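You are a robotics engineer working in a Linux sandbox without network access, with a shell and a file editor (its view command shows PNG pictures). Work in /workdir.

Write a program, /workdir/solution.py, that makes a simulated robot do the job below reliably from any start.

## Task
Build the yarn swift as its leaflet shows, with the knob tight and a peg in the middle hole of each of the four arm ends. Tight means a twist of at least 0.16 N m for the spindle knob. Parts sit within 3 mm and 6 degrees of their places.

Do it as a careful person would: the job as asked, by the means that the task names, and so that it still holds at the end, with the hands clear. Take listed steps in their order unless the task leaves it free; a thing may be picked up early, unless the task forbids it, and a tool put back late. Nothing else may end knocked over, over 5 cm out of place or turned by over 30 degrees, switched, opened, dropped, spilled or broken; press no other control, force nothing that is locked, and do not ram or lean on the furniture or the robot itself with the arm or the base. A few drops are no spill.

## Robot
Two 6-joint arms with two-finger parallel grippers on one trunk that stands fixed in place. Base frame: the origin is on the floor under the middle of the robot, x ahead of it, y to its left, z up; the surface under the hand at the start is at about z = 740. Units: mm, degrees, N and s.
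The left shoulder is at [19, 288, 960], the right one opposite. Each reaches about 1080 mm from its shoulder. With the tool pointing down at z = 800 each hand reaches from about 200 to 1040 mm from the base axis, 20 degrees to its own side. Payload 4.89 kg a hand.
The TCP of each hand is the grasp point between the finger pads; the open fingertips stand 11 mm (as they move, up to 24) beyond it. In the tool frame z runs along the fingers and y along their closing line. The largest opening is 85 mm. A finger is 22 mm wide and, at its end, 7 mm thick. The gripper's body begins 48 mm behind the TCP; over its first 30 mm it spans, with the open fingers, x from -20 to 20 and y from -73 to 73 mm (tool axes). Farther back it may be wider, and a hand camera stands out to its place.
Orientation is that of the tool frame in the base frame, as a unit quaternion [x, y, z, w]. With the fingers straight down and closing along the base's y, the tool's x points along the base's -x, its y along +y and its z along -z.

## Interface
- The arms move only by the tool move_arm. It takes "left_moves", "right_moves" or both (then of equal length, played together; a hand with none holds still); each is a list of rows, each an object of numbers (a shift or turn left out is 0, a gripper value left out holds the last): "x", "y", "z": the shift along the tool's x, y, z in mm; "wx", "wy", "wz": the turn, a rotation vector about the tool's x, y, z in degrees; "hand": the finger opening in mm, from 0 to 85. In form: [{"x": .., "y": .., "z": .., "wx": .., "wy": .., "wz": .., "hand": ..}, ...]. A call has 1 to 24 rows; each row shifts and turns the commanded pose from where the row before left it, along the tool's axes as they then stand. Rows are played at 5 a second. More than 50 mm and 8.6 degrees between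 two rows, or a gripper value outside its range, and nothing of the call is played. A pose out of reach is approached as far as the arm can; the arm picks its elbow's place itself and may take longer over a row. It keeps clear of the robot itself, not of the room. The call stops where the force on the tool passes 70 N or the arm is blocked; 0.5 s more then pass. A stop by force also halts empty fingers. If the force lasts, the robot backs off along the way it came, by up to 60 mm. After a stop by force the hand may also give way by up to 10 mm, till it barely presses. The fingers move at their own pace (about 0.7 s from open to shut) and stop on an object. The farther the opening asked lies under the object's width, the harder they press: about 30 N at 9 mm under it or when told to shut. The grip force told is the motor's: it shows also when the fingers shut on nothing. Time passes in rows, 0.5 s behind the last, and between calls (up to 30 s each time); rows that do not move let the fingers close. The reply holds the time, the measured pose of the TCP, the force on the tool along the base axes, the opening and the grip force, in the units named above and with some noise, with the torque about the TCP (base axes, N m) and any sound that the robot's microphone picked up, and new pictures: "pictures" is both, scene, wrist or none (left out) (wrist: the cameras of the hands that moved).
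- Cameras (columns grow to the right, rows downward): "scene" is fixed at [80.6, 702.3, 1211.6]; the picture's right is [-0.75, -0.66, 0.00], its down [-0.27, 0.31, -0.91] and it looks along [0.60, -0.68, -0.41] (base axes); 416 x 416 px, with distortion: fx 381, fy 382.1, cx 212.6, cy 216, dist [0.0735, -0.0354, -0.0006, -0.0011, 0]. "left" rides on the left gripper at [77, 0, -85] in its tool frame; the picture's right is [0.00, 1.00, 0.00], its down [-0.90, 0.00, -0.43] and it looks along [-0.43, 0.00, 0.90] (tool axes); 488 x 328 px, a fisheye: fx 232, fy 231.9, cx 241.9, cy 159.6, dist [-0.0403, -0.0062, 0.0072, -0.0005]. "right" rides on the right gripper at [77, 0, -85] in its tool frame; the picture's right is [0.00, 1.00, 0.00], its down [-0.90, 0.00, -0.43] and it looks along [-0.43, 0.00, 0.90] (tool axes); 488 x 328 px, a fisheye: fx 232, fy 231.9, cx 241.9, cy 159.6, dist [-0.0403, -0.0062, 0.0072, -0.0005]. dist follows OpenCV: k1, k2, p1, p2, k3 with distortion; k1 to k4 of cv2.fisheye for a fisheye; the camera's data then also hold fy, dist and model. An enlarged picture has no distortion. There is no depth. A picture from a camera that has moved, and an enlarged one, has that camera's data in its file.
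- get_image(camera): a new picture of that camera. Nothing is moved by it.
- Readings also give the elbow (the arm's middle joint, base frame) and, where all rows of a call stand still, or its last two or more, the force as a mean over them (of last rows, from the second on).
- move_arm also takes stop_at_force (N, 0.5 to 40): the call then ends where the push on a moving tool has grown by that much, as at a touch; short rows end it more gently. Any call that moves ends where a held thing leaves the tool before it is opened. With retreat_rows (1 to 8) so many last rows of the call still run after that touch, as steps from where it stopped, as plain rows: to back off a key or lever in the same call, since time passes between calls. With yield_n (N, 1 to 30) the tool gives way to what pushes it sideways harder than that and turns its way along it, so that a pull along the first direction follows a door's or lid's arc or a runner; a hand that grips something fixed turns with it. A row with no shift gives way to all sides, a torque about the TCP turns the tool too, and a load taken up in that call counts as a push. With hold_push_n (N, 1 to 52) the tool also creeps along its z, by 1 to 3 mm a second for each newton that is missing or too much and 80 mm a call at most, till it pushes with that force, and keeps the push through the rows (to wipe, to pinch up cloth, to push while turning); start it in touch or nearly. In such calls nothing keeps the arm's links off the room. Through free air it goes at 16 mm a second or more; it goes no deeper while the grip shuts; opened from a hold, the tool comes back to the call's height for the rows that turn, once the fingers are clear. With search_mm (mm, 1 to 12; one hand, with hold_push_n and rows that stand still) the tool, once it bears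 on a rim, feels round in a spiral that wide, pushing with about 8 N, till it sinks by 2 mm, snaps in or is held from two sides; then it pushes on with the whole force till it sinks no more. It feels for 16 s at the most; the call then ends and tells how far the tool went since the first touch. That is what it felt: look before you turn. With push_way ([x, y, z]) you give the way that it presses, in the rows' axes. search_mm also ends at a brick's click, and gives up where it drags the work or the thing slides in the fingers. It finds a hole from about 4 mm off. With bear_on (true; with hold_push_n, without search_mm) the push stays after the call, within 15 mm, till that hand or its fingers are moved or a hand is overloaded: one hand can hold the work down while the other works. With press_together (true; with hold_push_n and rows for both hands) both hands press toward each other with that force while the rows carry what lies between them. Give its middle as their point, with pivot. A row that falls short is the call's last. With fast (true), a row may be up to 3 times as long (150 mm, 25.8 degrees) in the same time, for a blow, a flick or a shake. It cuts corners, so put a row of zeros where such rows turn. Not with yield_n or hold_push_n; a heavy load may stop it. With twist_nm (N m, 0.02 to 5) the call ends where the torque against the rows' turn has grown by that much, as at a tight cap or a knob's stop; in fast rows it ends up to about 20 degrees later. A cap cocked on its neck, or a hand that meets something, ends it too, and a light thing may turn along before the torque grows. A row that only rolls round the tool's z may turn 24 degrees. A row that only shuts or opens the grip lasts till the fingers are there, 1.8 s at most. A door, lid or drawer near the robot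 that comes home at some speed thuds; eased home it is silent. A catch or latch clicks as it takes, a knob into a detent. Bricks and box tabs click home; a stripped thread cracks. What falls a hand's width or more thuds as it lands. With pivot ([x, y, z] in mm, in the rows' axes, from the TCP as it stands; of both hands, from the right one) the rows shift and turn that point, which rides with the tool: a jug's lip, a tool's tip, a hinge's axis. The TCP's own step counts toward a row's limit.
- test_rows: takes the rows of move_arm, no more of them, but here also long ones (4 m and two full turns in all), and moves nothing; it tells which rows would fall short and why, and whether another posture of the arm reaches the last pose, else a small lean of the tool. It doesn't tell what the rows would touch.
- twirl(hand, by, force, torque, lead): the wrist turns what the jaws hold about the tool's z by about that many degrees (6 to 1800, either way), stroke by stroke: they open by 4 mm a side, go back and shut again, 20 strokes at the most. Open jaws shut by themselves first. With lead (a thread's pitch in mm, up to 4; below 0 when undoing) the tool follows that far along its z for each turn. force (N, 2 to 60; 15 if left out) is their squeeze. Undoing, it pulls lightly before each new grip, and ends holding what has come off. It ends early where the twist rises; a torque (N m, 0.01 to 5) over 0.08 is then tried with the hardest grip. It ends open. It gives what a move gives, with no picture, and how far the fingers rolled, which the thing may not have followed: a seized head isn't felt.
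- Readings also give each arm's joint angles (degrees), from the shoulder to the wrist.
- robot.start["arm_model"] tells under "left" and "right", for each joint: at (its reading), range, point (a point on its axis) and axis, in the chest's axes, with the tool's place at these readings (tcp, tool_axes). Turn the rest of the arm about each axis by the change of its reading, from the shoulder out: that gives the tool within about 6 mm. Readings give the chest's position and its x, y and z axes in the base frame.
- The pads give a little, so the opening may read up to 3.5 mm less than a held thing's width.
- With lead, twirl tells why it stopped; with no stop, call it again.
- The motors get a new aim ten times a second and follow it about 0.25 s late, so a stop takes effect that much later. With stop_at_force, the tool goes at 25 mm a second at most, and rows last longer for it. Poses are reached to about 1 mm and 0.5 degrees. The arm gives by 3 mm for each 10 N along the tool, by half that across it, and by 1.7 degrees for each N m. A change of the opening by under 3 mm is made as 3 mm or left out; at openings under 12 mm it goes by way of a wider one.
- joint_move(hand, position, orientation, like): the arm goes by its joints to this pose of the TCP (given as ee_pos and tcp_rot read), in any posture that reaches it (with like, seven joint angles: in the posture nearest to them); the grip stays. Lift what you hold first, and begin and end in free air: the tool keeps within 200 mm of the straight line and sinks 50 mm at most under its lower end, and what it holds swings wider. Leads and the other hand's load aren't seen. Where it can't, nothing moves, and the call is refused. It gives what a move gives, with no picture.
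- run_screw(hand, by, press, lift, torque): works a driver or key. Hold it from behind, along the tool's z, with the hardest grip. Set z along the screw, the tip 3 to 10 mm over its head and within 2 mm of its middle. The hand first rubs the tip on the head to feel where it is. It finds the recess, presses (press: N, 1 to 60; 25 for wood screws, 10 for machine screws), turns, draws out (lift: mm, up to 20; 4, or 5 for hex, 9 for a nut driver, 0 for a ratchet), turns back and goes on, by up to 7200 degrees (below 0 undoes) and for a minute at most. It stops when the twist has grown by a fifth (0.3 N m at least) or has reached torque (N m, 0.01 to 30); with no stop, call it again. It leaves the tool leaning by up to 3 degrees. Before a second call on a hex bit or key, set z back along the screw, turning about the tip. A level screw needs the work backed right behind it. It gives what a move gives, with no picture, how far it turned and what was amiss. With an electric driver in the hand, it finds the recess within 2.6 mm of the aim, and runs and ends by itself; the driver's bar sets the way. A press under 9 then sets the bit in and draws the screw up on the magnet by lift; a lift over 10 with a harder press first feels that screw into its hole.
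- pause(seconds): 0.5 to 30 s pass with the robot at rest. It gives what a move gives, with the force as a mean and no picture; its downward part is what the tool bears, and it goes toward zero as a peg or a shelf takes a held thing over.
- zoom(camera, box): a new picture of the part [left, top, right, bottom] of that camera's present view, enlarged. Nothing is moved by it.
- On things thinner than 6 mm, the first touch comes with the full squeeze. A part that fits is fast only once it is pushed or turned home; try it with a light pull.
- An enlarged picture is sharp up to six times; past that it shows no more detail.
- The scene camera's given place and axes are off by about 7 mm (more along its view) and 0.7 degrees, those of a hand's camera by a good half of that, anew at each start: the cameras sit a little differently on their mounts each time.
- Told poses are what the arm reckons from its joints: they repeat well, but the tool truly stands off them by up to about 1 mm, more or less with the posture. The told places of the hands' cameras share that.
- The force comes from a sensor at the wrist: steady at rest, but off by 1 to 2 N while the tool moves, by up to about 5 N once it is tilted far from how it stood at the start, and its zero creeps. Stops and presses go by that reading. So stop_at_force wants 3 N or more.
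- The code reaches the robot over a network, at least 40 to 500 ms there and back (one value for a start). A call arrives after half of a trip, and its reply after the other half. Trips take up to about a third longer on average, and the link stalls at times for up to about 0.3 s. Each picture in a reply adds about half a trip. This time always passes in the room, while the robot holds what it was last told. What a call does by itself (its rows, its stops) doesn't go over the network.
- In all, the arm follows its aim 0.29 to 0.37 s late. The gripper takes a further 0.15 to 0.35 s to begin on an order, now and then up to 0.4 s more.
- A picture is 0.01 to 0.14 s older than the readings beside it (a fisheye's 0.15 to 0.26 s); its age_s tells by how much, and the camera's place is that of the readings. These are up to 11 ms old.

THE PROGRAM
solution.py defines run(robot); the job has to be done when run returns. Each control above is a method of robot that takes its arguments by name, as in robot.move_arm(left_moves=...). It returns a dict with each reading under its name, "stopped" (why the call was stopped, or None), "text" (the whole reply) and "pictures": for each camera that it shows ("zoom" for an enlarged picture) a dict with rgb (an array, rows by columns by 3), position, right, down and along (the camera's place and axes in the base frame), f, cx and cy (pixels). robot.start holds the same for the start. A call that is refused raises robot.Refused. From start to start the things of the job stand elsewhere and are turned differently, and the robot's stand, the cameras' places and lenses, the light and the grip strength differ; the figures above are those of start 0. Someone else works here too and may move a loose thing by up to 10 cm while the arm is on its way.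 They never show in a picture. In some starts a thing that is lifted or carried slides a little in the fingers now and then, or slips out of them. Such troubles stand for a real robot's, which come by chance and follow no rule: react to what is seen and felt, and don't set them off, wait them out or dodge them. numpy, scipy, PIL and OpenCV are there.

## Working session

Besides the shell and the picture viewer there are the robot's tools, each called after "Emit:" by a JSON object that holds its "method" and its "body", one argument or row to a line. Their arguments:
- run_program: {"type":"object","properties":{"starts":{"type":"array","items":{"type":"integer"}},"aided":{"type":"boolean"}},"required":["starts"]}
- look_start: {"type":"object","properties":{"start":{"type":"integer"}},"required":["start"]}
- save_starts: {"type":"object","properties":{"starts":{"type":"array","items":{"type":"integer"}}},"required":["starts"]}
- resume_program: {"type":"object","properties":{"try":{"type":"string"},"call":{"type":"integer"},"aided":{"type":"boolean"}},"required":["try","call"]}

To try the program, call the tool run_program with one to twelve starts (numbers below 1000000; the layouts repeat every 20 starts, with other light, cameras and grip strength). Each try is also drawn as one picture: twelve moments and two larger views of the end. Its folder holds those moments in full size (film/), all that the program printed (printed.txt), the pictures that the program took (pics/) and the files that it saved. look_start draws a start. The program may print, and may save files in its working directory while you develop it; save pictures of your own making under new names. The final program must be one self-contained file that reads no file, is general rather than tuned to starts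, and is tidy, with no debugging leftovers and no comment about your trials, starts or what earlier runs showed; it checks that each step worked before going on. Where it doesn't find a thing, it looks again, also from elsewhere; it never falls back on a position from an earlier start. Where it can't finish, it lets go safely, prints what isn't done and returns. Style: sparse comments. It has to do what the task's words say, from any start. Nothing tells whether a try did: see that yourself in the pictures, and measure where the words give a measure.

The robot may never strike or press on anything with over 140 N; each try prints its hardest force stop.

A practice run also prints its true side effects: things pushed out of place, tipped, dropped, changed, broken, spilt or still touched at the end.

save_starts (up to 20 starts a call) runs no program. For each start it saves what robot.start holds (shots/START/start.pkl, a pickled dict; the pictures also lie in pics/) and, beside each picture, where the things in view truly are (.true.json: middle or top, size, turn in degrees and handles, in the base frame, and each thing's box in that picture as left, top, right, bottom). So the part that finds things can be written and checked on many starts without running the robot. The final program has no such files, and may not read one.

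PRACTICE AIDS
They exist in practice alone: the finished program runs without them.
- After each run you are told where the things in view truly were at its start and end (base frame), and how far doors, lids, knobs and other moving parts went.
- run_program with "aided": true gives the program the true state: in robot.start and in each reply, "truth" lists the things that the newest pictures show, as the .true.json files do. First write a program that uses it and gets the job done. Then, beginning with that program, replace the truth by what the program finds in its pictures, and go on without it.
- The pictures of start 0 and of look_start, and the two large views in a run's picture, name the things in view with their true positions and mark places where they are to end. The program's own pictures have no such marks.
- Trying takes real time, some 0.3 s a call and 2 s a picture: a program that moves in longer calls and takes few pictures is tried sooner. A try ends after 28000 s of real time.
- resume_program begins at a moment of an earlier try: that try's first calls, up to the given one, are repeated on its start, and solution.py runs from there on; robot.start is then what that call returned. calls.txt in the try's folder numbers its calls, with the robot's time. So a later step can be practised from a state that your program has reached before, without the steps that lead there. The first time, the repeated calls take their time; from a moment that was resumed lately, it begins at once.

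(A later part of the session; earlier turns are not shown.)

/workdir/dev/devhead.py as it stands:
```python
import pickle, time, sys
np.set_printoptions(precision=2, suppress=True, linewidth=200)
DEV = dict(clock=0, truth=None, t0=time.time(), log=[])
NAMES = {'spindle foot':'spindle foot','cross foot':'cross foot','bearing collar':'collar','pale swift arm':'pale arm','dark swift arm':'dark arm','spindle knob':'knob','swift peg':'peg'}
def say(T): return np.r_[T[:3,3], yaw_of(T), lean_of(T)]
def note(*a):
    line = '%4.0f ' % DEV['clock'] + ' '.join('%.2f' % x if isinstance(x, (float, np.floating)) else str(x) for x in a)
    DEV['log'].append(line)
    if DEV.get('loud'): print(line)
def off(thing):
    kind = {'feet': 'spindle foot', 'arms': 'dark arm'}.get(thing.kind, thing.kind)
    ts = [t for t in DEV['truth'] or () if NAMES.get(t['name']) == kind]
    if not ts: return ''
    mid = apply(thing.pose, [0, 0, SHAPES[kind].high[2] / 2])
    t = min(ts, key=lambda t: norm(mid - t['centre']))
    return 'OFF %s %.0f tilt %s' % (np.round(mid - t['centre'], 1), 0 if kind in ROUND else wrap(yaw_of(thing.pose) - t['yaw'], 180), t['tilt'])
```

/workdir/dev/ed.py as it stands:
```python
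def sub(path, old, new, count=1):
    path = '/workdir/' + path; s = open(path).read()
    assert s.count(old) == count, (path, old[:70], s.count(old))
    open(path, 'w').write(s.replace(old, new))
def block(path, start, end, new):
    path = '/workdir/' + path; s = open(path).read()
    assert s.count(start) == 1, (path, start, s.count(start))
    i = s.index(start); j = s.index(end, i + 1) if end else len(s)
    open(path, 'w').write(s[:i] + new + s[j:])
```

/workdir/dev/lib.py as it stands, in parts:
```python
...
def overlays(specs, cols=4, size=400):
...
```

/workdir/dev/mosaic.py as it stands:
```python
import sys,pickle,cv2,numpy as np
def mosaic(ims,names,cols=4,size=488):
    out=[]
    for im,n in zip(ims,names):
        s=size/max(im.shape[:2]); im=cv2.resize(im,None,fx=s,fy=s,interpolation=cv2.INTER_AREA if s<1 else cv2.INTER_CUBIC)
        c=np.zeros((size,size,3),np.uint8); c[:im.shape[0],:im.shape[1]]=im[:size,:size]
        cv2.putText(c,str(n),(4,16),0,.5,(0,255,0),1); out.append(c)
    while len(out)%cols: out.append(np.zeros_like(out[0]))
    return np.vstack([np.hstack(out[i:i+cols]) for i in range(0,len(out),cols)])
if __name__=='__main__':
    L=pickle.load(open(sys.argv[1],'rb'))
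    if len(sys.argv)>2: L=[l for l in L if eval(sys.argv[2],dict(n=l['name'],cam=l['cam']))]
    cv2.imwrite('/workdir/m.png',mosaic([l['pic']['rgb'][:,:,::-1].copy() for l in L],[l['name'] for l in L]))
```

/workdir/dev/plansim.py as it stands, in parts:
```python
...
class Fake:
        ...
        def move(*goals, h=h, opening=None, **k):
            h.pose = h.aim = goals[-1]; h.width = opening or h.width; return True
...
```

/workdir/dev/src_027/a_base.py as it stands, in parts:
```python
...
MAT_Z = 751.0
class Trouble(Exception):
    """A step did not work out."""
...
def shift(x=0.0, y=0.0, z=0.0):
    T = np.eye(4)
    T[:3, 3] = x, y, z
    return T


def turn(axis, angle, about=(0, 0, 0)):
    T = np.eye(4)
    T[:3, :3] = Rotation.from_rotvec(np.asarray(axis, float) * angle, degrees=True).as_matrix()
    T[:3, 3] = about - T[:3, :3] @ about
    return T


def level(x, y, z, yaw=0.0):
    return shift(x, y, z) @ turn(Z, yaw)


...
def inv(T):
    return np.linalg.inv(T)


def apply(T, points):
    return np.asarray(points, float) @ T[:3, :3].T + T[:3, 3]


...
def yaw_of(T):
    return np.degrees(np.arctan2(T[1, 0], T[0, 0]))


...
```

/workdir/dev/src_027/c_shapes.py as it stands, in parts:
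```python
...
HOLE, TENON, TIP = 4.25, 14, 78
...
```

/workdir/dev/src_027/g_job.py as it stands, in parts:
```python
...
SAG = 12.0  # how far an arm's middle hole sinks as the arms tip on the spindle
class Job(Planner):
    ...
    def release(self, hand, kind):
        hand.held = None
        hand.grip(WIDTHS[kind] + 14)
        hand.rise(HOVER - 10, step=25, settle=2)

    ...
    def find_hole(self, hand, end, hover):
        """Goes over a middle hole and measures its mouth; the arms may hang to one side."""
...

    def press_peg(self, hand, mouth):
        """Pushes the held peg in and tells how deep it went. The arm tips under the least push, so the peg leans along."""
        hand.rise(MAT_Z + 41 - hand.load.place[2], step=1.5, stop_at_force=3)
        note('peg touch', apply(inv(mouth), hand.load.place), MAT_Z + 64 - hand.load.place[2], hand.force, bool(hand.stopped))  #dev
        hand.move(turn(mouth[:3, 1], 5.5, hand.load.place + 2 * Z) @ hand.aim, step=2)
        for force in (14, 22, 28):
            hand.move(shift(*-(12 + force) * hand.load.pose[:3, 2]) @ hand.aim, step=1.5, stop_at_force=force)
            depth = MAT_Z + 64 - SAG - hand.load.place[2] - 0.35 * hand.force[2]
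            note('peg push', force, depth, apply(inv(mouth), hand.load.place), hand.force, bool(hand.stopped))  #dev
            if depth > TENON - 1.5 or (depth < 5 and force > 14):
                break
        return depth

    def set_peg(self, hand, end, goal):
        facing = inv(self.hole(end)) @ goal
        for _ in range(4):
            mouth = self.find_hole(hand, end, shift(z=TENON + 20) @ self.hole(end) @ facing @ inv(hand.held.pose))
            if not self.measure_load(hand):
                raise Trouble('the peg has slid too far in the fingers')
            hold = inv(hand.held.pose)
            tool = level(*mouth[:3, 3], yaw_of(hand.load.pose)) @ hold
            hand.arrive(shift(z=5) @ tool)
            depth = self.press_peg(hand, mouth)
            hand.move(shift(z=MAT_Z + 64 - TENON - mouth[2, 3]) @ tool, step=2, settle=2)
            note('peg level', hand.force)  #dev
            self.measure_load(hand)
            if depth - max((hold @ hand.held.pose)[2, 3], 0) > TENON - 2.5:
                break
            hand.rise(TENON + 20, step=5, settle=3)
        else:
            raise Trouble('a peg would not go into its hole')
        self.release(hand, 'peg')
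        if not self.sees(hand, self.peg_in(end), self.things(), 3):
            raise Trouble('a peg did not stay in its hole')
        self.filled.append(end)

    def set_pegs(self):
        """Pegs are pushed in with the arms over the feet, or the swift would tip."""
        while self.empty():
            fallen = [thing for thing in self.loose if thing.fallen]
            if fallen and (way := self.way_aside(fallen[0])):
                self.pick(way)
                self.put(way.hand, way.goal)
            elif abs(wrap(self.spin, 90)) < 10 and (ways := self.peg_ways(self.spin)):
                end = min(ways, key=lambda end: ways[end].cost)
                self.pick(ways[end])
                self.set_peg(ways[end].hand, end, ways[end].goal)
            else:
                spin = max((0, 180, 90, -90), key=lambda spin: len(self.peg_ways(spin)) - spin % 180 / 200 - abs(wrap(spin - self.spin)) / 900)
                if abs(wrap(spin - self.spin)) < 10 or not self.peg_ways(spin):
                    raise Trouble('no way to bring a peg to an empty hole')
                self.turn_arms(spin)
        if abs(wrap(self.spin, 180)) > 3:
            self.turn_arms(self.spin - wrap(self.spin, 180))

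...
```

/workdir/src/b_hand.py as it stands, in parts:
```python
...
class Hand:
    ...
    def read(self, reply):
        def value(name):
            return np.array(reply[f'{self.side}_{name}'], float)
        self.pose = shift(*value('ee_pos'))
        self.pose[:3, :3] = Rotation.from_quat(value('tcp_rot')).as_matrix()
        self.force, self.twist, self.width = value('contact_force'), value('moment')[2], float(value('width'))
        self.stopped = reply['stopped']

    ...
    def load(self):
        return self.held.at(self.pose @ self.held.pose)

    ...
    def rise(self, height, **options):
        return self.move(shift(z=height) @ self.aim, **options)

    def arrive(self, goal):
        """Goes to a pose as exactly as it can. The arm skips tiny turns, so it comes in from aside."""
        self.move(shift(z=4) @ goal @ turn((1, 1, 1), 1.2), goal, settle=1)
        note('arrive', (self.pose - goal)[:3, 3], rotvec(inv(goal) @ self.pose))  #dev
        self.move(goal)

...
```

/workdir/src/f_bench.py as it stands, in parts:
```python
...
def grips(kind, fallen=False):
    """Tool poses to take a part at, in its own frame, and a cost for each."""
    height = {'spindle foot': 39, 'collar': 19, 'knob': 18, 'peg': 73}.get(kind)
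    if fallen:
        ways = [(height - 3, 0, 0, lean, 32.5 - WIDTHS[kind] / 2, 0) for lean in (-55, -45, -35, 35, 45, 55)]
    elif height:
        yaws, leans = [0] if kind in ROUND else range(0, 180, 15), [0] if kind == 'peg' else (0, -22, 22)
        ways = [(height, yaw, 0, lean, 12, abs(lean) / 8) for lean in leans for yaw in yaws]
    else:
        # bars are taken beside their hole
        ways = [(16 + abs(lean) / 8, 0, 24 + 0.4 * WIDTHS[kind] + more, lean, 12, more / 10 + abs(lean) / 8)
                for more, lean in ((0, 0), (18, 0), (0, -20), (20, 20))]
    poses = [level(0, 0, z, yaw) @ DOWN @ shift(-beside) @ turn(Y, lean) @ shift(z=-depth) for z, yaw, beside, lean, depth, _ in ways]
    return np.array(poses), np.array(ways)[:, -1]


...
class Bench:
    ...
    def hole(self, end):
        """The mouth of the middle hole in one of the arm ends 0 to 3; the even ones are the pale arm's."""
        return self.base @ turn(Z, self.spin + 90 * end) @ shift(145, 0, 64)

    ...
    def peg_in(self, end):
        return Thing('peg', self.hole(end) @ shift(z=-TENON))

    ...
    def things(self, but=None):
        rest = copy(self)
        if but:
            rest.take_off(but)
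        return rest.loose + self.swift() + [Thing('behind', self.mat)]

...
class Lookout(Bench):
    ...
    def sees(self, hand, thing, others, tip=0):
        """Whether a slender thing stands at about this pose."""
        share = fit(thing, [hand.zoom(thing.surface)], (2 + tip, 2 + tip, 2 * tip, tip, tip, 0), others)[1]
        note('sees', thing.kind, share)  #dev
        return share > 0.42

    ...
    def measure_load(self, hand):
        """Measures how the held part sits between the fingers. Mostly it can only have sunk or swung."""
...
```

```bash
cd /workdir && python3 - <<'E'
exec(open('dev/ed.py').read())
sub('src/f_bench.py', "'peg': 73}", "'peg': 67}")
block('src/g_job.py', "    def press_peg(self", "    def set_pegs(self", '''    def press_peg(self, hand, mouth):
        """Pushes the held peg in and tells how deep it went. The arm tips under the least push, so the peg leans along."""
        hand.rise(MAT_Z + 41 - hand.load.place[2], step=1.5, stop_at_force=3)
        note('peg touch', apply(inv(mouth), hand.load.place), MAT_Z + 64 - hand.load.place[2], hand.force, bool(hand.stopped))  #dev
        hand.move(turn(mouth[:3, 1], 5.5, hand.load.place + 2 * Z) @ hand.aim, step=2)
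        for force in (18, 25, 32):
            hand.move(shift(*-44 * hand.load.pose[:3, 2]) @ hand.aim, step=2, stop_at_force=force)
            self.measure_load(hand)
            depth = MAT_Z + 64 - SAG - hand.load.place[2] - 0.35 * hand.force[2]
            note('peg push', force, depth, apply(inv(mouth), hand.load.place), hand.force, bool(hand.stopped))  #dev
            if not 4 < depth < TENON - 2:
                break
        return depth

    def set_peg(self, hand, end, goal):
        facing = inv(self.hole(end)) @ goal
        for _ in range(4):
            mouth = self.find_hole(hand, end, shift(z=TENON + 20) @ self.hole(end) @ facing @ inv(hand.held.pose))
            if not self.measure_load(hand):
                raise Trouble('the peg has slid too far in the fingers')
            tool = level(*mouth[:3, 3], yaw_of(hand.load.pose)) @ inv(hand.held.pose)
            hand.arrive(shift(z=5) @ tool)
            depth = self.press_peg(hand, mouth)
            hand.move(shift(z=MAT_Z + 64 - TENON - (tool @ hand.held.pose)[2, 3]) @ tool, step=2, settle=2)
            note('peg level', hand.force)  #dev
            if depth > 4:
                break
            hand.rise(TENON + 20, step=5, settle=3)
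        else:
            raise Trouble('a peg would not go into its hole')
        self.release(hand, 'peg')
        if not self.sees(hand, self.peg_in(end), self.things(), 3):
            raise Trouble('a peg did not stay in its hole')
        self.filled.append(end)
        if depth < TENON - 4:
            print(f'Not done: a peg is stuck {TENON - depth:.0f} mm short of home.')

''')
E
sh dev/build.sh && python3 dev/undef.py; cat dev/plansim.py | head -40; timeout 500 python3 dev/plansim.py 2>&1 | tail -22 | cut -c1-200
```

```text
1518 solution.py
undefined {'STATE'}
attrs {'__dict__'}
unused {None, '__getattr__', 'X', 'onward', '_', 'sys'}
exec(open('/workdir/dev/lib.py').read())
class Fake:
    def __init__(s, st): s.start = st
def layouts():
    import re
    txt = open('/workdir/layouts.txt').read().split('\n')
    for s in range(20):
        items = re.findall(r'\| ([a-z ]+) (-?\d+),(-?\d+) y(-?\d+)', txt[2*s+1])
        yield s, [(n, float(x), float(y), float(a)) for n, x, y, a in items]
def bench(s, items):
    b = Job(Fake(pickle.load(open(f'/workdir/shots/{s}/start.pkl','rb'))))
    pegs = []
    for n, x, y, a in items:
        k = {'bearing collar':'collar','spindle knob':'knob'}.get(n, n)
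        if k == 'board': b.mat = level(x, y, 751, wrap(a+90))
        elif k == 'peg': pegs.append((x, y)); b.loose.append(Thing('peg', shift(x, y, 753)))
        elif k in SEATS: b.loose.append(Thing(k, level(x, y, 751, a)))
    b.loose.append(Thing('stand', level(*np.mean(pegs, 0), 751, yaw_of(b.mat))))
    for h in b.hands:
        def move(*goals, h=h, opening=None, **k):
            h.pose = h.aim = goals[-1]; h.width = opening or h.width; return True
        h.move = move; h.grip = lambda w, h=h: setattr(h, 'width', w)
        h.move(b.mat @ level(-40, 210*h.sign, 300) @ DOWN)
    return b
def carry(b, w, lift):
    h, k = w.hand, w.thing.kind
    b.give_way_to(h); b.travel(h, shift(z=HOVER) @ w.thing.pose @ w.grip, WIDTHS[k] + 14)
    h.move(shift(z=20) @ w.thing.pose @ w.grip); h.width = WIDTHS[k]; h.held = Thing(k, inv(w.grip)); b.take_off(w.thing)
    b.travel(h, shift(z=lift) @ w.goal @ w.grip); h.held = None; h.move(shift(z=70) @ w.goal @ w.grip, opening=WIDTHS[k] + 14)
def simulate(b):
    DEV['loud'] = False; DEV['log'].clear()
    t0 = time.time(); b.base = b.choose_site(); out = ['site %s %.1fs' % (say(inv(b.mat) @ b.base)[[0,1,3]].round(), time.time()-t0)]
    while len(b.built) < 6:
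        w = b.next_move(); k = w.thing.kind
        if w is None: raise Trouble('no way')
        out.append('%s:%s' % (k[:4], w.hand.side[0]))
        if norm((w.goal-b.base)[:2,3]) > 1:
            carry(b, w, 20); b.loose.append(Thing(k, w.goal)); out[-1] = 'PARK ' + out[-1]
        else:
            carry(b, w, TIP - SEATS[k][2,3] + 14 if b.built else 20); b.built.append(k)
0 site [ -5. -10. 125.] 1.9s PARK dark:l spin:r cros:l coll:l pale:l dark:r knob:r p1 p2 p0 spin180 p3 0.3s 
1 site [  5. 130. 125.] 1.3s spin:r cros:l coll:l pale:l dark:l knob:l p1 p2 p0 spin180 p3 0.3s 
2 site [ 20. 100.  30.] 2.2s spin:l cros:l coll:l pale:l dark:l knob:l p2 p3 p1 p0 0.5s 
3 site [  0.   0. 125.] 2.3s PARK dark:l spin:r cros:l coll:l pale:l dark:r knob:r p1 p2 p0 p3 0.5s 
4 site [ -5. -30. 125.] 3.3s PARK dark:l spin:l cros:l coll:l pale:l dark:l knob:r p1 p2 p0 spin180 p3 0.5s 
5 site [  0. -50. 120.] 2.0s PARK dark:l spin:l cros:l coll:l pale:l dark:r knob:r p1 p2 p3 p0 0.3s 
6 site [-30.  90. 110.] 1.5s PARK pale:l spin:l cros:l coll:l pale:r dark:l knob:r p1 p2 p0 spin180 p3 0.4s travel right 10.78 
7 site [ 40. 100. 135.] 2.3s spin:l cros:l coll:l pale:l dark:l knob:l p1 p0 p2 spin180 p3 0.4s 
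8 site [ 40. 130. 135.] 1.6s spin:l cros:l coll:l pale:l dark:l knob:l p1 p0 p2 spin180 p3 0.6s 
9 site [-10.   0. 120.] 2.7s PARK dark:l spin:l cros:l coll:l pale:l dark:l knob:l p1 p2 p0 spin180 p3 0.5s 
10 site [ 10. 100. 120.] 1.7s spin:r cros:l coll:l pale:l dark:r knob:r p1 p2 p0 spin180 p3 0.7s 
11 site [  0. -70. 125.] 1.9s PARK dark:l spin:l cros:l coll:l pale:l dark:r knob:r p1 p2 p0 spin180 p3 0.3s 
12 site [ 15. 120. 125.] 2.4s spin:l cros:l coll:l pale:l dark:l knob:l p1 p2 p0 spin180 p3 0.8s 
13 site [ -0.   0. 125.] 4.7s PARK dark:l spin:l cros:l coll:l pale:l dark:r knob:r p3 p1 p2 p0 0.7s 
14 site [-10. -40. 120.] 2.9s PARK dark:l spin:l cros:l coll:l pale:l dark:l knob:r p1 p2 p0 spin180 p3 0.3s 
15 site [  0.  10. 125.] 1.4s PARK dark:l spin:l cros:l coll:l pale:l dark:l knob:l p1 p2 p0 spin180 p3 0.3s 
16 site [ 20. 100.  30.] 1.6s spin:l cros:l coll:l pale:l dark:l knob:r p2 p3 p1 spin180 p0 0.4s 
17 site [ 20. 140. 130.] 1.5s spin:r cros:l coll:l pale:l dark:l knob:r p1 p2 p0 spin180 p3 0.4s 
18 site [  0.   0. 125.] 3.2s PARK dark:r spin:l cros:l coll:l pale:l dark:r knob:r p1 p2 p0 p3 0.7s travel left 10.64 1 travel left 5.66 95
19 site [ -0. 100.  90.] 2.4s spin:l cros:l coll:l pale:l dark:l knob:r p1 p2 spin180 p3 p0 0.5s 
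```

Emit:
{"method": "run_program", "body": {
  "starts": [2,3,4,5,6,7,9,10],
  "aided": true
}}

```text
start 2: the program ran to its end; ended at 835 s after 484 calls; force stops 0; side effects: none; picture: runs/031_start2/film.png
truly, at the start (base frame, mm): spindle foot middle [802.0, -34.0, 790.0], turned 86.0 degrees; cross foot middle [655.0, 480.0, 760.0], turned -118.0 degrees; bearing collar middle [778.0, 370.0, 766.0], turned -100.0 degrees; pale swift arm middle [521.0, 350.0, 759.0], turned -91.0 degrees; dark swift arm middle [577.0, -36.0, 759.0], turned -91.0 degrees; swift peg middle [670.0, -117.0, 810.0], turned -91.0 degrees; swift peg middle [670.0, -177.0, 810.0], turned -91.0 degrees; swift peg middle [730.0, -118.0, 810.0], turned -91.0 degrees; swift peg middle [729.0, -178.0, 810.0], turned -91.0 degrees; spindle knob middle [632.0, 23.0, 764.0], turned -90.0 degrees; swift board middle [654.0, 158.0, 753.0], turned -91.0 degrees
truly, at the end (base frame, mm): spindle foot middle [621.0, 139.0, 790.0], turned 23.0 degrees; cross foot middle [621.0, 139.0, 760.0], turned 113.0 degrees; bearing collar middle [621.0, 139.0, 784.0], turned -123.0 degrees; pale swift arm middle [621.0, 138.0, 807.0], turned -156.0 degrees; dark swift arm middle [621.0, 139.0, 807.0], turned -67.0 degrees; swift peg middle [489.0, 81.0, 859.0], turned -112.0 degrees; swift peg middle [678.0, 5.0, 858.0], turned -21.0 degrees; swift peg middle [752.0, 196.0, 859.0], turned -21.0 degrees; swift peg middle [564.0, 273.0, 859.0], turned -22.0 degrees; spindle knob middle [621.0, 139.0, 830.0], turned -71.0 degrees
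Mishap: the dark arm slipped out of the fingers
The swift is built.
clock 835 real 1444

start 3: the program ran to its end; ended at 705 s after 482 calls; force stops 0; side effects: none; picture: runs/031_start3/film.png
truly, at the start (base frame, mm): spindle foot middle [747.0, -21.0, 790.0], turned 65.0 degrees; cross foot middle [747.0, 302.0, 760.0], turned 86.0 degrees; bearing collar middle [609.0, 251.0, 766.0], turned -84.0 degrees; pale swift arm middle [513.0, 192.0, 759.0], turned -90.0 degrees; dark swift arm middle [562.0, -2.0, 759.0], turned -91.0 degrees; swift peg middle [668.0, -273.0, 810.0], turned -90.0 degrees; swift peg middle [668.0, -333.0, 810.0], turned -90.0 degrees; swift peg middle [728.0, -273.0, 810.0], turned -90.0 degrees; swift peg middle [728.0, -333.0, 810.0], turned -90.0 degrees; spindle knob middle [639.0, -147.0, 764.0], turned 119.0 degrees; swift board middle [648.0, 2.0, 753.0], turned -90.0 degrees; swift leaflet middle [968.0, 153.0, 873.0], turned -90.0 degrees
truly, at the end (base frame, mm): spindle foot middle [631.0, 0.0, 790.0], turned 116.0 degrees; cross foot middle [631.0, 0.0, 760.0], turned 26.0 degrees; bearing collar middle [631.0, 0.0, 784.0], turned -118.0 degrees; pale swift arm middle [630.0, 0.0, 807.0], turned -62.0 degrees; dark swift arm middle [630.0, 0.0, 807.0], turned -152.0 degrees; swift peg middle [699.0, -128.0, 859.0], turned -121.0 degrees; swift peg middle [504.0, -67.0, 859.0], turned -17.0 degrees; swift peg middle [759.0, 68.0, 858.0], turned -63.0 degrees; swift peg middle [563.0, 128.0, 859.0], turned -17.0 degrees; spindle knob middle [630.0, 0.0, 830.0], turned 121.0 degrees
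The swift is built.
clock 705 real 1286

start 4: the program ran to its end; ended at 704 s after 471 calls; force stops 0; side effects: none; picture: runs/031_start4/film.png
truly, at the start (base frame, mm): spindle foot middle [883.0, 69.0, 790.0], turned -77.0 degrees; cross foot middle [791.0, 358.0, 760.0], turned -93.0 degrees; bearing collar middle [894.0, 313.0, 766.0], turned -43.0 degrees; pale swift arm middle [634.0, 254.0, 759.0], turned -91.0 degrees; dark swift arm middle [691.0, -132.0, 759.0], turned -91.0 degrees; swift peg middle [784.0, -213.0, 810.0], turned -91.0 degrees; swift peg middle [784.0, -273.0, 810.0], turned -91.0 degrees; swift peg middle [844.0, -213.0, 810.0], turned -91.0 degrees; swift peg middle [844.0, -273.0, 810.0], turned -91.0 degrees; spindle knob middle [748.0, -118.0, 764.0], turned 88.0 degrees; swift board middle [767.0, 63.0, 753.0], turned -91.0 degrees; swift leaflet middle [1076.0, 157.0, 873.0], turned -91.0 degrees
truly, at the end (base frame, mm): spindle foot middle [736.0, 37.0, 790.0], turned -161.0 degrees; cross foot middle [736.0, 37.0, 760.0], turned -71.0 degrees; bearing collar middle [736.0, 37.0, 784.0], turned -81.0 degrees; pale swift arm middle [736.0, 37.0, 807.0], turned 20.0 degrees; dark swift arm middle [736.0, 37.0, 807.0], turned 110.0 degrees; swift peg middle [686.0, 172.0, 858.0], turned 50.0 degrees; swift peg middle [871.0, 86.0, 859.0], turned 154.0 degrees; swift peg middle [601.0, -12.0, 859.0], turned -52.0 degrees; swift peg middle [785.0, -99.0, 859.0], turned 155.0 degrees; spindle knob middle [736.0, 37.0, 830.0], turned 103.0 degrees
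The swift is built.
clock 704 real 1312

start 5: the program ran to its end; ended at 849 s after 493 calls; force stops 0; side effects: none; picture: runs/031_start5/film.png
truly, at the start (base frame, mm): spindle foot middle [670.0, 237.0, 790.0], turned 5.0 degrees; cross foot middle [645.0, 415.0, 760.0], turned -90.0 degrees; bearing collar middle [583.0, 481.0, 766.0], turned 72.0 degrees; pale swift arm middle [475.0, 350.0, 759.0], turned -90.0 degrees; dark swift arm middle [536.0, -35.0, 759.0], turned -90.0 degrees; swift peg middle [630.0, -115.0, 810.0], turned -90.0 degrees; swift peg middle [630.0, -175.0, 810.0], turned -90.0 degrees; swift peg middle [690.0, -115.0, 810.0], turned -90.0 degrees; swift peg middle [690.0, -175.0, 810.0], turned -90.0 degrees; spindle knob middle [590.0, -33.0, 764.0], turned -35.0 degrees; swift leaflet middle [925.0, 264.0, 873.0], turned -92.0 degrees; swift board middle [610.0, 160.0, 753.0], turned -90.0 degrees; yellow baby jumper middle [922.0, -109.0, 769.0], its own corners (two of the hem, then the upper outer ends) [[881.0, -38.0, 746.0], [988.0, -220.0, 749.0], [973.0, -80.0, 748.0], [965.0, -81.0, 745.0]], the middle of its top edge [959.0, -52.0, 759.0], 21% lying open; finishing basket middle [925.0, -125.0, 780.0], turned -90.0 degrees
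truly, at the end (base frame, mm): spindle foot middle [595.0, 123.0, 790.0], turned -55.0 degrees; cross foot middle [595.0, 124.0, 760.0], turned 35.0 degrees; bearing collar middle [595.0, 123.0, 784.0], turned 33.0 degrees; pale swift arm middle [595.0, 123.0, 807.0], turned -56.0 degrees; dark swift arm middle [595.0, 123.0, 807.0], turned -146.0 degrees; swift peg middle [476.0, 42.0, 859.0], turned -101.0 degrees; swift peg middle [713.0, 204.0, 859.0], turned -56.0 degrees; swift peg middle [676.0, 5.0, 859.0], turned -86.0 degrees; swift peg middle [514.0, 242.0, 859.0], turned -12.0 degrees; spindle knob middle [595.0, 123.0, 830.0], turned -26.0 degrees
The swift is built.
clock 849 real 1502

start 6: the program ran to its end; ended at 714 s after 492 calls; force stops 0; side effects: none; picture: runs/031_start6/film.png
truly, at the start (base frame, mm): spindle foot middle [721.0, 81.0, 790.0], turned -130.0 degrees; cross foot middle [699.0, 395.0, 760.0], turned -154.0 degrees; bearing collar middle [712.0, 261.0, 766.0], turned -55.0 degrees; pale swift arm middle [525.0, 250.0, 759.0], turned -90.0 degrees; dark swift arm middle [586.0, -135.0, 759.0], turned -90.0 degrees; swift peg middle [680.0, -215.0, 810.0], turned -90.0 degrees; swift peg middle [680.0, -275.0, 810.0], turned -90.0 degrees; swift peg middle [740.0, -215.0, 810.0], turned -90.0 degrees; swift peg middle [740.0, -275.0, 810.0], turned -90.0 degrees; spindle knob middle [636.0, -125.0, 764.0], turned -98.0 degrees; yellow baby jumper middle [972.0, -209.0, 769.0], its own corners (two of the hem, then the upper outer ends) [[931.0, -138.0, 746.0], [1038.0, -320.0, 749.0], [1023.0, -180.0, 748.0], [1015.0, -181.0, 745.0]], the middle of its top edge [1009.0, -152.0, 759.0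], 21% lying open; swift board middle [660.0, 60.0, 753.0], turned -90.0 degrees; finishing basket middle [975.0, -225.0, 780.0], turned -90.0 degrees
truly, at the end (base frame, mm): spindle foot middle [629.0, 137.0, 790.0], turned -70.0 degrees; cross foot middle [629.0, 137.0, 760.0], turned -160.0 degrees; bearing collar middle [630.0, 137.0, 784.0], turned -57.0 degrees; pale swift arm middle [629.0, 137.0, 807.0], turned 110.0 degrees; dark swift arm middle [629.0, 137.0, 807.0], turned -160.0 degrees; swift peg middle [578.0, 272.0, 859.0], turned 156.0 degrees; swift peg middle [765.0, 188.0, 858.0], turned 155.0 degrees; swift peg middle [494.0, 87.0, 859.0], turned -55.0 degrees; swift peg middle [679.0, 2.0, 859.0], turned 155.0 degrees; spindle knob middle [629.0, 137.0, 830.0], turned -66.0 degrees
The swift is built.
clock 714 real 1232

start 7: the program ran to its end; ended at 813 s after 473 calls; force stops 0; side effects: none; picture: runs/031_start7/film.png
truly, at the start (base frame, mm): spindle foot middle [867.0, 166.0, 790.0], turned 94.0 degrees; cross foot middle [770.0, 414.0, 760.0], turned 94.0 degrees; bearing collar middle [708.0, 436.0, 766.0], turned -170.0 degrees; pale swift arm middle [615.0, 295.0, 759.0], turned -88.0 degrees; dark swift arm middle [687.0, -88.0, 759.0], turned -88.0 degrees; swift peg middle [783.0, -165.0, 810.0], turned -88.0 degrees; swift peg middle [785.0, -225.0, 810.0], turned -88.0 degrees; swift peg middle [843.0, -164.0, 810.0], turned -88.0 degrees; swift peg middle [845.0, -224.0, 810.0], turned -88.0 degrees; spindle knob middle [768.0, -67.0, 764.0], turned 115.0 degrees; swift board middle [756.0, 109.0, 753.0], turned -88.0 degrees
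truly, at the end (base frame, mm): spindle foot middle [726.0, 68.0, 790.0], turned 19.0 degrees; cross foot middle [726.0, 68.0, 760.0], turned 110.0 degrees; bearing collar middle [726.0, 68.0, 784.0], turned -170.0 degrees; pale swift arm middle [726.0, 68.0, 807.0], turned 18.0 degrees; dark swift arm middle [726.0, 68.0, 807.0], turned 108.0 degrees; swift peg middle [863.0, 113.0, 859.0], turned 63.0 degrees; swift peg middle [680.0, 206.0, 858.0], turned 49.0 degrees; swift peg middle [772.0, -70.0, 858.0], turned -131.0 degrees; swift peg middle [589.0, 23.0, 859.0], turned -27.0 degrees; spindle knob middle [726.0, 68.0, 830.0], turned 128.0 degrees
The swift is built.
clock 813 real 1522

start 9: the program ran to its end; ended at 776 s after 513 calls; force stops 0; side effects: none; picture: runs/031_start9/film.png
truly, at the start (base frame, mm): spindle foot middle [905.0, 171.0, 790.0], turned -83.0 degrees; cross foot middle [794.0, 412.0, 760.0], turned 12.0 degrees; bearing collar middle [798.0, 307.0, 766.0], turned -149.0 degrees; pale swift arm middle [632.0, 303.0, 759.0], turned -90.0 degrees; dark swift arm middle [690.0, -83.0, 759.0], turned -90.0 degrees; swift peg middle [784.0, -164.0, 810.0], turned -90.0 degrees; swift peg middle [783.0, -224.0, 810.0], turned -90.0 degrees; swift peg middle [844.0, -164.0, 810.0], turned -90.0 degrees; swift peg middle [843.0, -224.0, 810.0], turned -90.0 degrees; spindle knob middle [765.0, -56.0, 764.0], turned 142.0 degrees; swift board middle [766.0, 112.0, 753.0], turned -90.0 degrees
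truly, at the end (base frame, mm): spindle foot middle [736.0, 71.0, 790.0], turned -133.0 degrees; cross foot middle [736.0, 71.0, 760.0], turned -43.0 degrees; bearing collar middle [736.0, 71.0, 784.0], turned -115.0 degrees; pale swift arm middle [736.0, 71.0, 807.0], turned 48.0 degrees; dark swift arm middle [736.0, 71.0, 807.0], turned 138.0 degrees; swift peg middle [833.0, 178.0, 859.0], turned 93.0 degrees; swift peg middle [843.0, -26.0, 858.0], turned 77.0 degrees; swift peg middle [639.0, -35.0, 859.0], turned -87.0 degrees; swift peg middle [629.0, 168.0, 858.0], turned -103.0 degrees; spindle knob middle [736.0, 71.0, 830.0], turned 157.0 degrees
Mishap: the spindle foot is not where it should be
The swift is built.
clock 776 real 1359

start 10: the program ran to its end; ended at 774 s after 498 calls; force stops 0; side effects: none; picture: runs/031_start10/film.png
truly, at the start (base frame, mm): spindle foot middle [715.0, -30.0, 790.0], turned -94.0 degrees; cross foot middle [711.0, 299.0, 760.0], turned -104.0 degrees; bearing collar middle [573.0, 268.0, 766.0], turned 87.0 degrees; pale swift arm middle [520.0, 190.0, 759.0], turned -89.0 degrees; dark swift arm middle [590.0, -194.0, 759.0], turned -89.0 degrees; swift peg middle [686.0, -271.0, 810.0], turned -89.0 degrees; swift peg middle [687.0, -331.0, 810.0], turned -89.0 degrees; swift peg middle [746.0, -270.0, 810.0], turned -89.0 degrees; swift peg middle [747.0, -330.0, 810.0], turned -89.0 degrees; spindle knob middle [669.0, -197.0, 764.0], turned -89.0 degrees; swift board middle [659.0, 3.0, 753.0], turned -89.0 degrees
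truly, at the end (base frame, mm): spindle foot middle [642.0, 101.0, 790.0], turned -59.0 degrees; cross foot middle [642.0, 101.0, 760.0], turned -149.0 degrees; bearing collar middle [642.0, 101.0, 784.0], turned 95.0 degrees; pale swift arm middle [642.0, 101.0, 807.0], turned 121.0 degrees; dark swift arm middle [642.0, 101.0, 807.0], turned 31.0 degrees; swift peg middle [716.0, -24.0, 859.0], turned 165.0 degrees; swift peg middle [766.0, 175.0, 859.0], turned 165.0 degrees; swift peg middle [519.0, 28.0, 860.0], turned -60.0 degrees; swift peg middle [568.0, 225.0, 859.0], turned 76.0 degrees; spindle knob middle [642.0, 101.0, 830.0], turned -63.0 degrees
Mishap: the spindle foot is not where it should be
The swift is built.
clock 774 real 1395
```

```bash
cd /workdir && cp -r src dev/src_031 && for s in 2 3 4 5 6 7 9 10; do echo == $s; grep -h -E "peg push|TROUBLE" runs/031_start$s/notes.txt | cut -c1-100; grep -h stroke runs/031_start$s/notes.txt | tail -2; done; cat runs/031_start2/printed.txt
```

```text
== 2
 277 TROUBLE the dark arm slipped out of the fingers
 675 peg push 18 15.76 [ -5.32  -1.04 -28.91] [-0.4  0.2  6.2] True
 719 peg push 18 18.62 [ -4.42   2.3  -32.28] [-0.3 -0.7  6.3] True
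 770 peg push 18 13.39 [  1.63  -1.07 -27.21] [ 1.6 -0.2  5.2] True
 820 peg push 18 18.79 [  0.21   0.52 -37.07] [-0.7  1.3  6.2] True
 604 stroke 0.04 [-0.3  0.7  2.3] 31.60
 631 stroke 0.26 [0.1 0.5 1.4] 32.00
== 3
 582 peg push 18 14.14 [ -1.21  -0.39 -27.89] [-0.4 -0.2  6. ] True
 616 peg push 18 15.33 [ -3.01   2.22 -28.52] [ 0.3 -0.5  4.1] True
 655 peg push 18 15.11 [ -1.01  -0.09 -28.79] [0.3 0.5 5.3] True
 693 peg push 18 17.49 [ -0.38  -1.53 -30.42] [-0.4 -1.   5.1] True
 521 stroke 0.03 [ 0.1 -0.3 -0.4] 32.00
 547 stroke 0.30 [ 0.4  0.1 -0.1] 30.70
== 4
 546 peg push 18 12.02 [ -1.84  -0.49 -25.76] [-1. -1.  6.] True
 582 peg push 18 14.66 [ -1.3    1.26 -28.61] [ 0.6 -1.7  5.5] True
 624 peg push 18 14.27 [ -1.5   -1.17 -30.64] [ 0.1 -0.5  5.2] True
 693 peg push 18 13.42 [ -1.34  -0.02 -26.85] [-0.4 -0.8  5.4] True
 483 stroke 0.02 [0.2 0.4 0. ] 31.60
 508 stroke 0.24 [0.  0.1 3.3] 31.90
== 5
 678 peg push 18 13.90 [ -0.56  -0.61 -27.81] [ 0.2 -0.3  6.1] True
 724 peg push 18 12.50 [  0.89   0.73 -26.68] [0.  0.2 5.9] True
 767 peg push 18 12.39 [ -0.58   0.07 -27.4 ] [-0.8  0.8  5.7] True
 812 peg push 18 13.57 [ -1.93  -0.89 -28.09] [-0.2  1.8  6.1] True
 611 stroke 0.02 [-0.5  0.   0.3] 31.90
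 638 stroke 0.30 [-0.4  0.4  0.4] 31.20
== 6
 560 peg push 18 14.34 [ -0.95  -0.32 -28.1 ] [0.4 0.4 5.8] True
 596 peg push 18 14.38 [ -1.71   3.21 -27.9 ] [ 0.6 -0.8  5.3] True
 634 peg push 18 13.23 [ -1.92   0.84 -27.52] [0.2 1.  5.1] True
 702 peg push 18 14.75 [ -2.73  -0.09 -37.14] [-0.2 -0.6  5.9] True
 499 stroke 0.05 [-0.1 -0.4  0.8] 30.70
 523 stroke 0.24 [-0.3  0.5  0.5] 32.00
== 7
 642 peg push 18 13.39 [ -1.7   -0.44 -26.91] [ 0.9 -0.4  5.1] True
 682 peg push 18 18.27 [  1.21   0.75 -32.67] [-0.5  0.3  5.9] True
 756 peg push 18 14.34 [ -2.91  -0.51 -28.41] [-0.2 -0.2  5.1] True
 796 peg push 18 11.04 [ -1.38  -0.7  -31.1 ] [ 0.  -0.1  5.1] True
 800 peg push 25 19.04 [  0.02  -0.25 -38.42] [ 1.6 -0.6  2.9] True
 574 stroke 0.04 [0.2 0.8 2.5] 31.30
 602 stroke 0.22 [-0.3  1.2 -0.7] 31.60
== 9
 111 TROUBLE the spindle foot is not where it should be
 617 peg push 18 12.92 [ -0.76   0.06 -26.96] [0.4 0.1 7.4] True
 656 peg push 18 14.42 [ -1.27  -1.07 -28.33] [0.1 0.7 6.2] True
 723 peg push 18 12.52 [ -2.5    1.12 -26.57] [-0.5 -1.3  6.4] True
 762 peg push 18 14.84 [ -2.19  -0.9  -32.1 ] [-0.5  1.4  6.1] True
 553 stroke 0.03 [-0.1  0.7 -0.8] 31.90
 578 stroke 0.22 [0.6 0.5 2.5] 31.20
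== 10
  82 TROUBLE the spindle foot is not where it should be
 610 peg push 18 18.63 [ -5.26  -0.26 -32.57] [-1.  -0.4  6.6] True
 651 peg push 18 15.17 [  2.11  -0.34 -29.37] [0.4 1.  6.7] True
 695 peg push 18 12.03 [ -1.89   0.55 -26.3 ] [-0.7  0.2  6.4] True
 761 peg push 18 12.01 [ -0.72  -0.96 -27.73] [-2.4  0.1  5.6] True
 538 stroke 0.02 [0.8 0.1 0. ] 31.90
 568 stroke 0.24 [-1.1 -0.6  4.6] 30.80
Mishap: the dark arm slipped out of the fingers
The swift is built.
clock 835 real 1444
```

View /workdir/runs/031_start5/film.png

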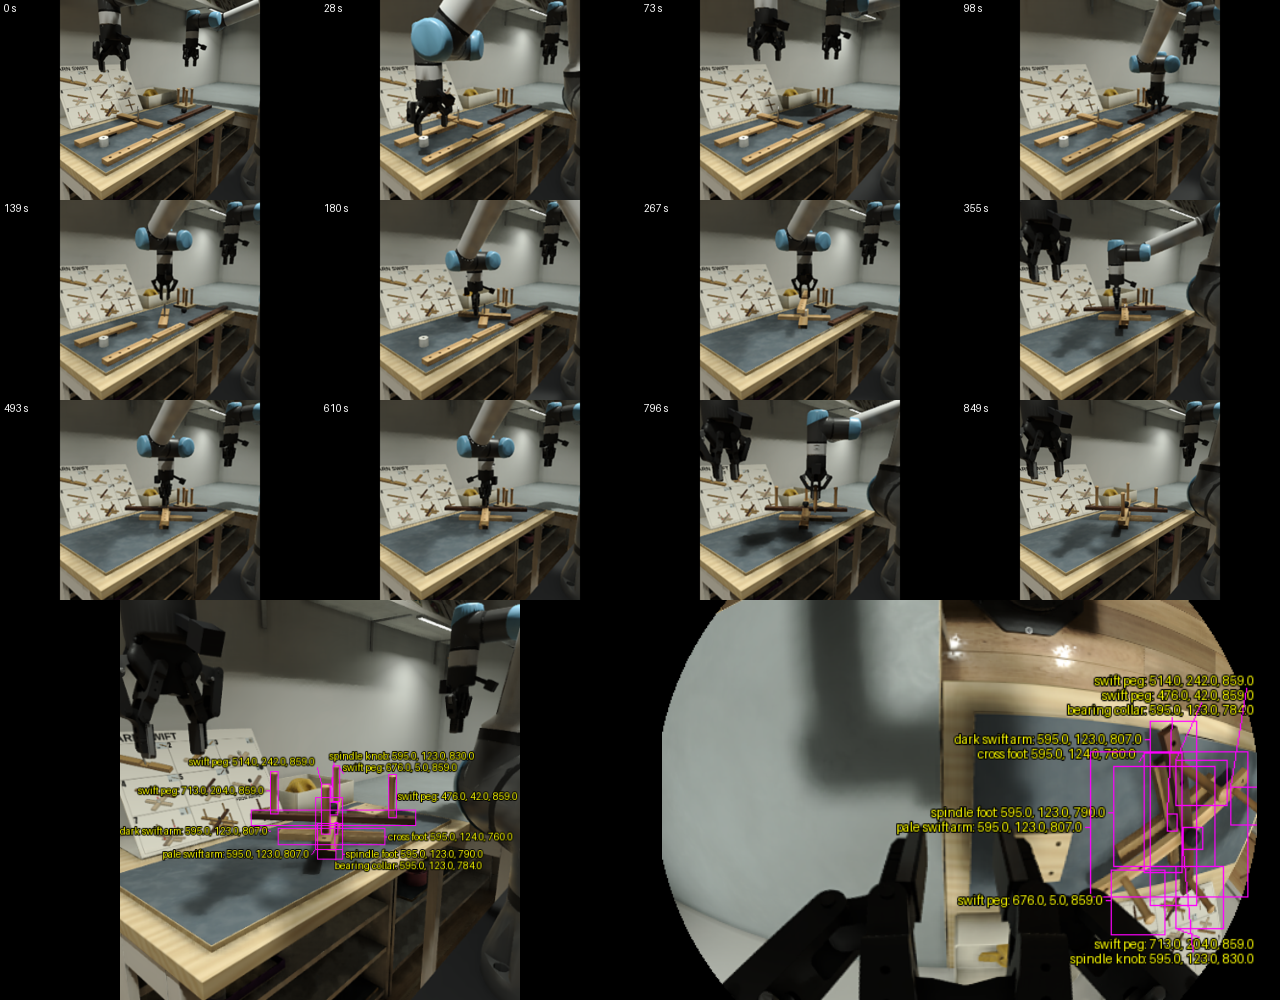

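```bash
cd /workdir && for s in 2 7 10; do echo == $s; grep -h -B3 -A1 -E "peg push" runs/031_start$s/notes.txt | grep -E "load|push|level" | cut -c1-110; done; cat dev/lib.py
```

```text
== 2
 675 load peg [ 1.77  0.11  1.14 -0.    1.44] 0.51 OFF [ 1.6  1.8 -2.9] 0 tilt 4
 675 load again [-0.1  -0.62  5.01 -0.16  0.81] 0.62 OFF [1.7 1.5 1. ] 0 tilt 4
 675 peg push 18 15.76 [ -5.32  -1.04 -28.91] [-0.4  0.2  6.2] True
 719 load peg [ 2.69 -0.41  3.29 -0.01  1.89] 0.69 OFF [-0.5  2.3 -4.8] 0 tilt 6
 719 peg push 18 18.62 [ -4.42   2.3  -32.28] [-0.3 -0.7  6.3] True
 770 load peg [ 1.02  0.57  4.68 -0.01  1.24] 0.73 OFF [ 1.  -0.1  0.1] 0 tilt 5
 770 peg push 18 13.39 [  1.63  -1.07 -27.21] [ 1.6 -0.2  5.2] True
 820 load peg [ 1.65 -0.12  1.93 -0.    1.57] 0.62 OFF [ 0.4 -0.1 -4.6] 0 tilt 7
 820 load again [ 1.7  -0.17  1.23 -0.15  0.66] 0.51 OFF [-0.1  0.7 -5.3] 0 tilt 7
 820 peg push 18 18.79 [  0.21   0.52 -37.07] [-0.7  1.3  6.2] True
== 7
 642 load peg [ 0.14 -0.2   2.53 -0.    0.24] 0.83 OFF [ 0.7 -0.5  0.1] 0 tilt 5
 642 peg push 18 13.39 [ -1.7   -0.44 -26.91] [ 0.9 -0.4  5.1] True
 682 load peg [1.78 0.04 0.65 0.   1.56] 0.76 OFF [ 0.6 -0.2 -4. ] 0 tilt 6
 682 peg push 18 18.27 [  1.21   0.75 -32.67] [-0.5  0.3  5.9] True
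 756 load peg [ 1.24  0.18  3.15 -0.    0.76] 0.82 OFF [ 1.3  0.4 -0. ] 0 tilt 6
 756 peg push 18 14.34 [ -2.91  -0.51 -28.41] [-0.2 -0.2  5.1] True
 796 load peg [ 0.88 -0.72  2.44 -0.01  0.98] 0.85 OFF [ 0.8  0.2 -0.5] 0 tilt 4
 796 peg push 18 11.04 [ -1.38  -0.7  -31.1 ] [ 0.  -0.1  5.1] True
 800 load peg [ 1.24  0.02 -2.05 -0.01  0.96] 0.67 OFF [ 0.2 -0.5 -4.7] 0 tilt 6
 800 peg push 25 19.04 [  0.02  -0.25 -38.42] [ 1.6 -0.6  2.9] True
 803 peg level [ 0.8 -2.1 -1.1]
== 10
 610 load peg [1.9  0.09 0.14 0.   1.61] 0.65 OFF [ 0.8  1.3 -4.9] 0 tilt 4
 610 peg push 18 18.63 [ -5.26  -0.26 -32.57] [-1.  -0.4  6.6] True
 651 load peg [ 2.82 -0.16  1.82 -0.    2.57] 0.64 OFF [ 0.1  0.3 -1.1] 0 tilt 7
 651 load again [-1.34 -0.08  4.18  0.09  1.31] 0.63 OFF [-0.   0.2  1.3] 0 tilt 7
 651 peg push 18 15.17 [  2.11  -0.34 -29.37] [0.4 1.  6.7] True
 695 load peg [-2.04 -0.2   5.22  0.    1.36] 0.69 OFF [-1.1  1.3  0.9] 0 tilt 7
 695 peg push 18 12.03 [ -1.89   0.55 -26.3 ] [-0.7  0.2  6.4] True
 761 load peg [-1.49  0.06  2.07 -0.    1.51] 0.73 OFF [-0.2  0.8  0.4] 0 tilt 4
 761 peg push 18 12.01 [ -0.72  -0.96 -27.73] [-2.4  0.1  5.6] True
 764 peg level [-0.4  0.2  1.4]
import glob, pickle, sys
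for f in sorted(glob.glob('/workdir/src/[a-g]_*.py')): exec(compile(open(f).read(), f, 'exec'))
exec(open('/workdir/dev/devhead.py').read())
DEV['loud'] = True
sys.path.insert(0, '/workdir/dev')
from mosaic import mosaic
def load(run): return pickle.load(open(glob.glob(f'/workdir/runs/{run}/log.pkl')[0], 'rb'))
def show(ims, names=None, cols=4, size=488, out='/workdir/m.png'):
    ims = [np.ascontiguousarray(np.clip(i, 0, 255).astype(np.uint8)[:, :, ::-1]) for i in ims]
    cv2.imwrite(out, mosaic(ims, names or ['']*len(ims), cols, size))
def true_pose(truth, n, k=0):
    t = [t for t in truth if t['name'] == n][k]
    return level(*t['centre'], t['yaw'])
def draw(view, things, others=(), up=1):
    im = cv2.resize(view.rgb, None, fx=up, fy=up, interpolation=cv2.INTER_CUBIC) if up != 1 else view.rgb.copy()
    im = 255*(np.clip(im, 0, 255)/255)**.75
    for t in things:
        P = apply(t.pose, t.shape.outline(apply(inv(t.pose), view.eye)))
        ok = ~hidden(view, P[:,2], [t, *others, *view.blinds])
        for u, v in view.project(P[ok][:, ::2].reshape(-1,3)):
            u, v = int(round((u+.5)*up-.5)), int(round((v+.5)*up-.5))
            if 0 <= v < im.shape[0] and 0 <= u < im.shape[1]: im[v, u] = (0,255,0)
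    return im
def true_things(truth):
    return [Thing(NAMES[t['name']], level(*t['centre'][:2], t['foot_top_z'][0], t['yaw'])) for t in truth if t['name'] in NAMES]
def unpack(t): return Thing(t[0], t[1], gripper(t[2]) if t[0] == 'hand' else None)
def view_of(log, v):
    p = dict(log['pics'][v[0]]); p['rgb'] = cv2.imdecode(p['rgb'], 1)
    out = View(p, blinds=[unpack(t) for t in v[2]]); out.pose = v[1]; out.eye = v[1][:3, 3]
    return out
def case(log, f): return unpack(f['thing']), [view_of(log, v) for v in f['views']], f['spread'], [unpack(t) for t in f['others']], f['axes']
def marks(view, thing, others=(), up=1):
    "matched pieces green, unmatched red"
    im = cv2.resize(view.rgb, None, fx=up, fy=up, interpolation=cv2.INTER_CUBIC) if up != 1 else view.rgb.copy()
    im = 255*(np.clip(im, 0, 255)/255)**.75
    P = apply(thing.pose, thing.shape.outline(apply(inv(thing.pose), view.eye))); uv = view.project(P)
    ok = view.shows(uv).all(1) & (norm(uv[:, 4] - uv[:, 0]) > 1); ok[ok] = ~hidden(view, P[ok, 2], [thing, *others, *view.blinds])
    if not ok.any(): return im
    r, m, p = edge_responses(view, thing, others, np.zeros(6), thing.pose)
    _, good = fine_step(r, m, p, np.zeros(6), np.zeros(6))
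    for piece, g in zip(uv[ok], good):
        for u, v in piece:
            u, v = int(round((u+.5)*up-.5)), int(round((v+.5)*up-.5))
            if 0 <= v < im.shape[0] and 0 <= u < im.shape[1]: im[v, u] = (0,255,0) if g else (255,0,0)
    return im
def overlays(specs, cols=4, size=400):
    ims, names = [], []
    for run, kind, clock in specs:
        log = load(run)
        f = [f for f in log['fits'] if f['thing'][0] == kind and abs(f['clock'] - clock) < 0.8][0]
        t, vs, sp, o, ax = case(log, f)
        for v in vs: ims.append(marks(v, t.at(f['out']), o)); names.append('%s %s %d %.2f' % (run[9:], kind, clock, f['share']))
    show(ims, names, cols, size)
```

```bash
cd /workdir && cat > /tmp/a.py <<'E'
exec(open('/workdir/dev/lib.py').read())
overlays([('031_start2','peg',719),('031_start2','peg',820),('031_start7','peg',682),('031_start7','peg',800),('031_start10','peg',610),('031_start7','peg',642)], 3, 440)
E
timeout 200 python3 /tmp/a.py
```

```text
(no output)
```

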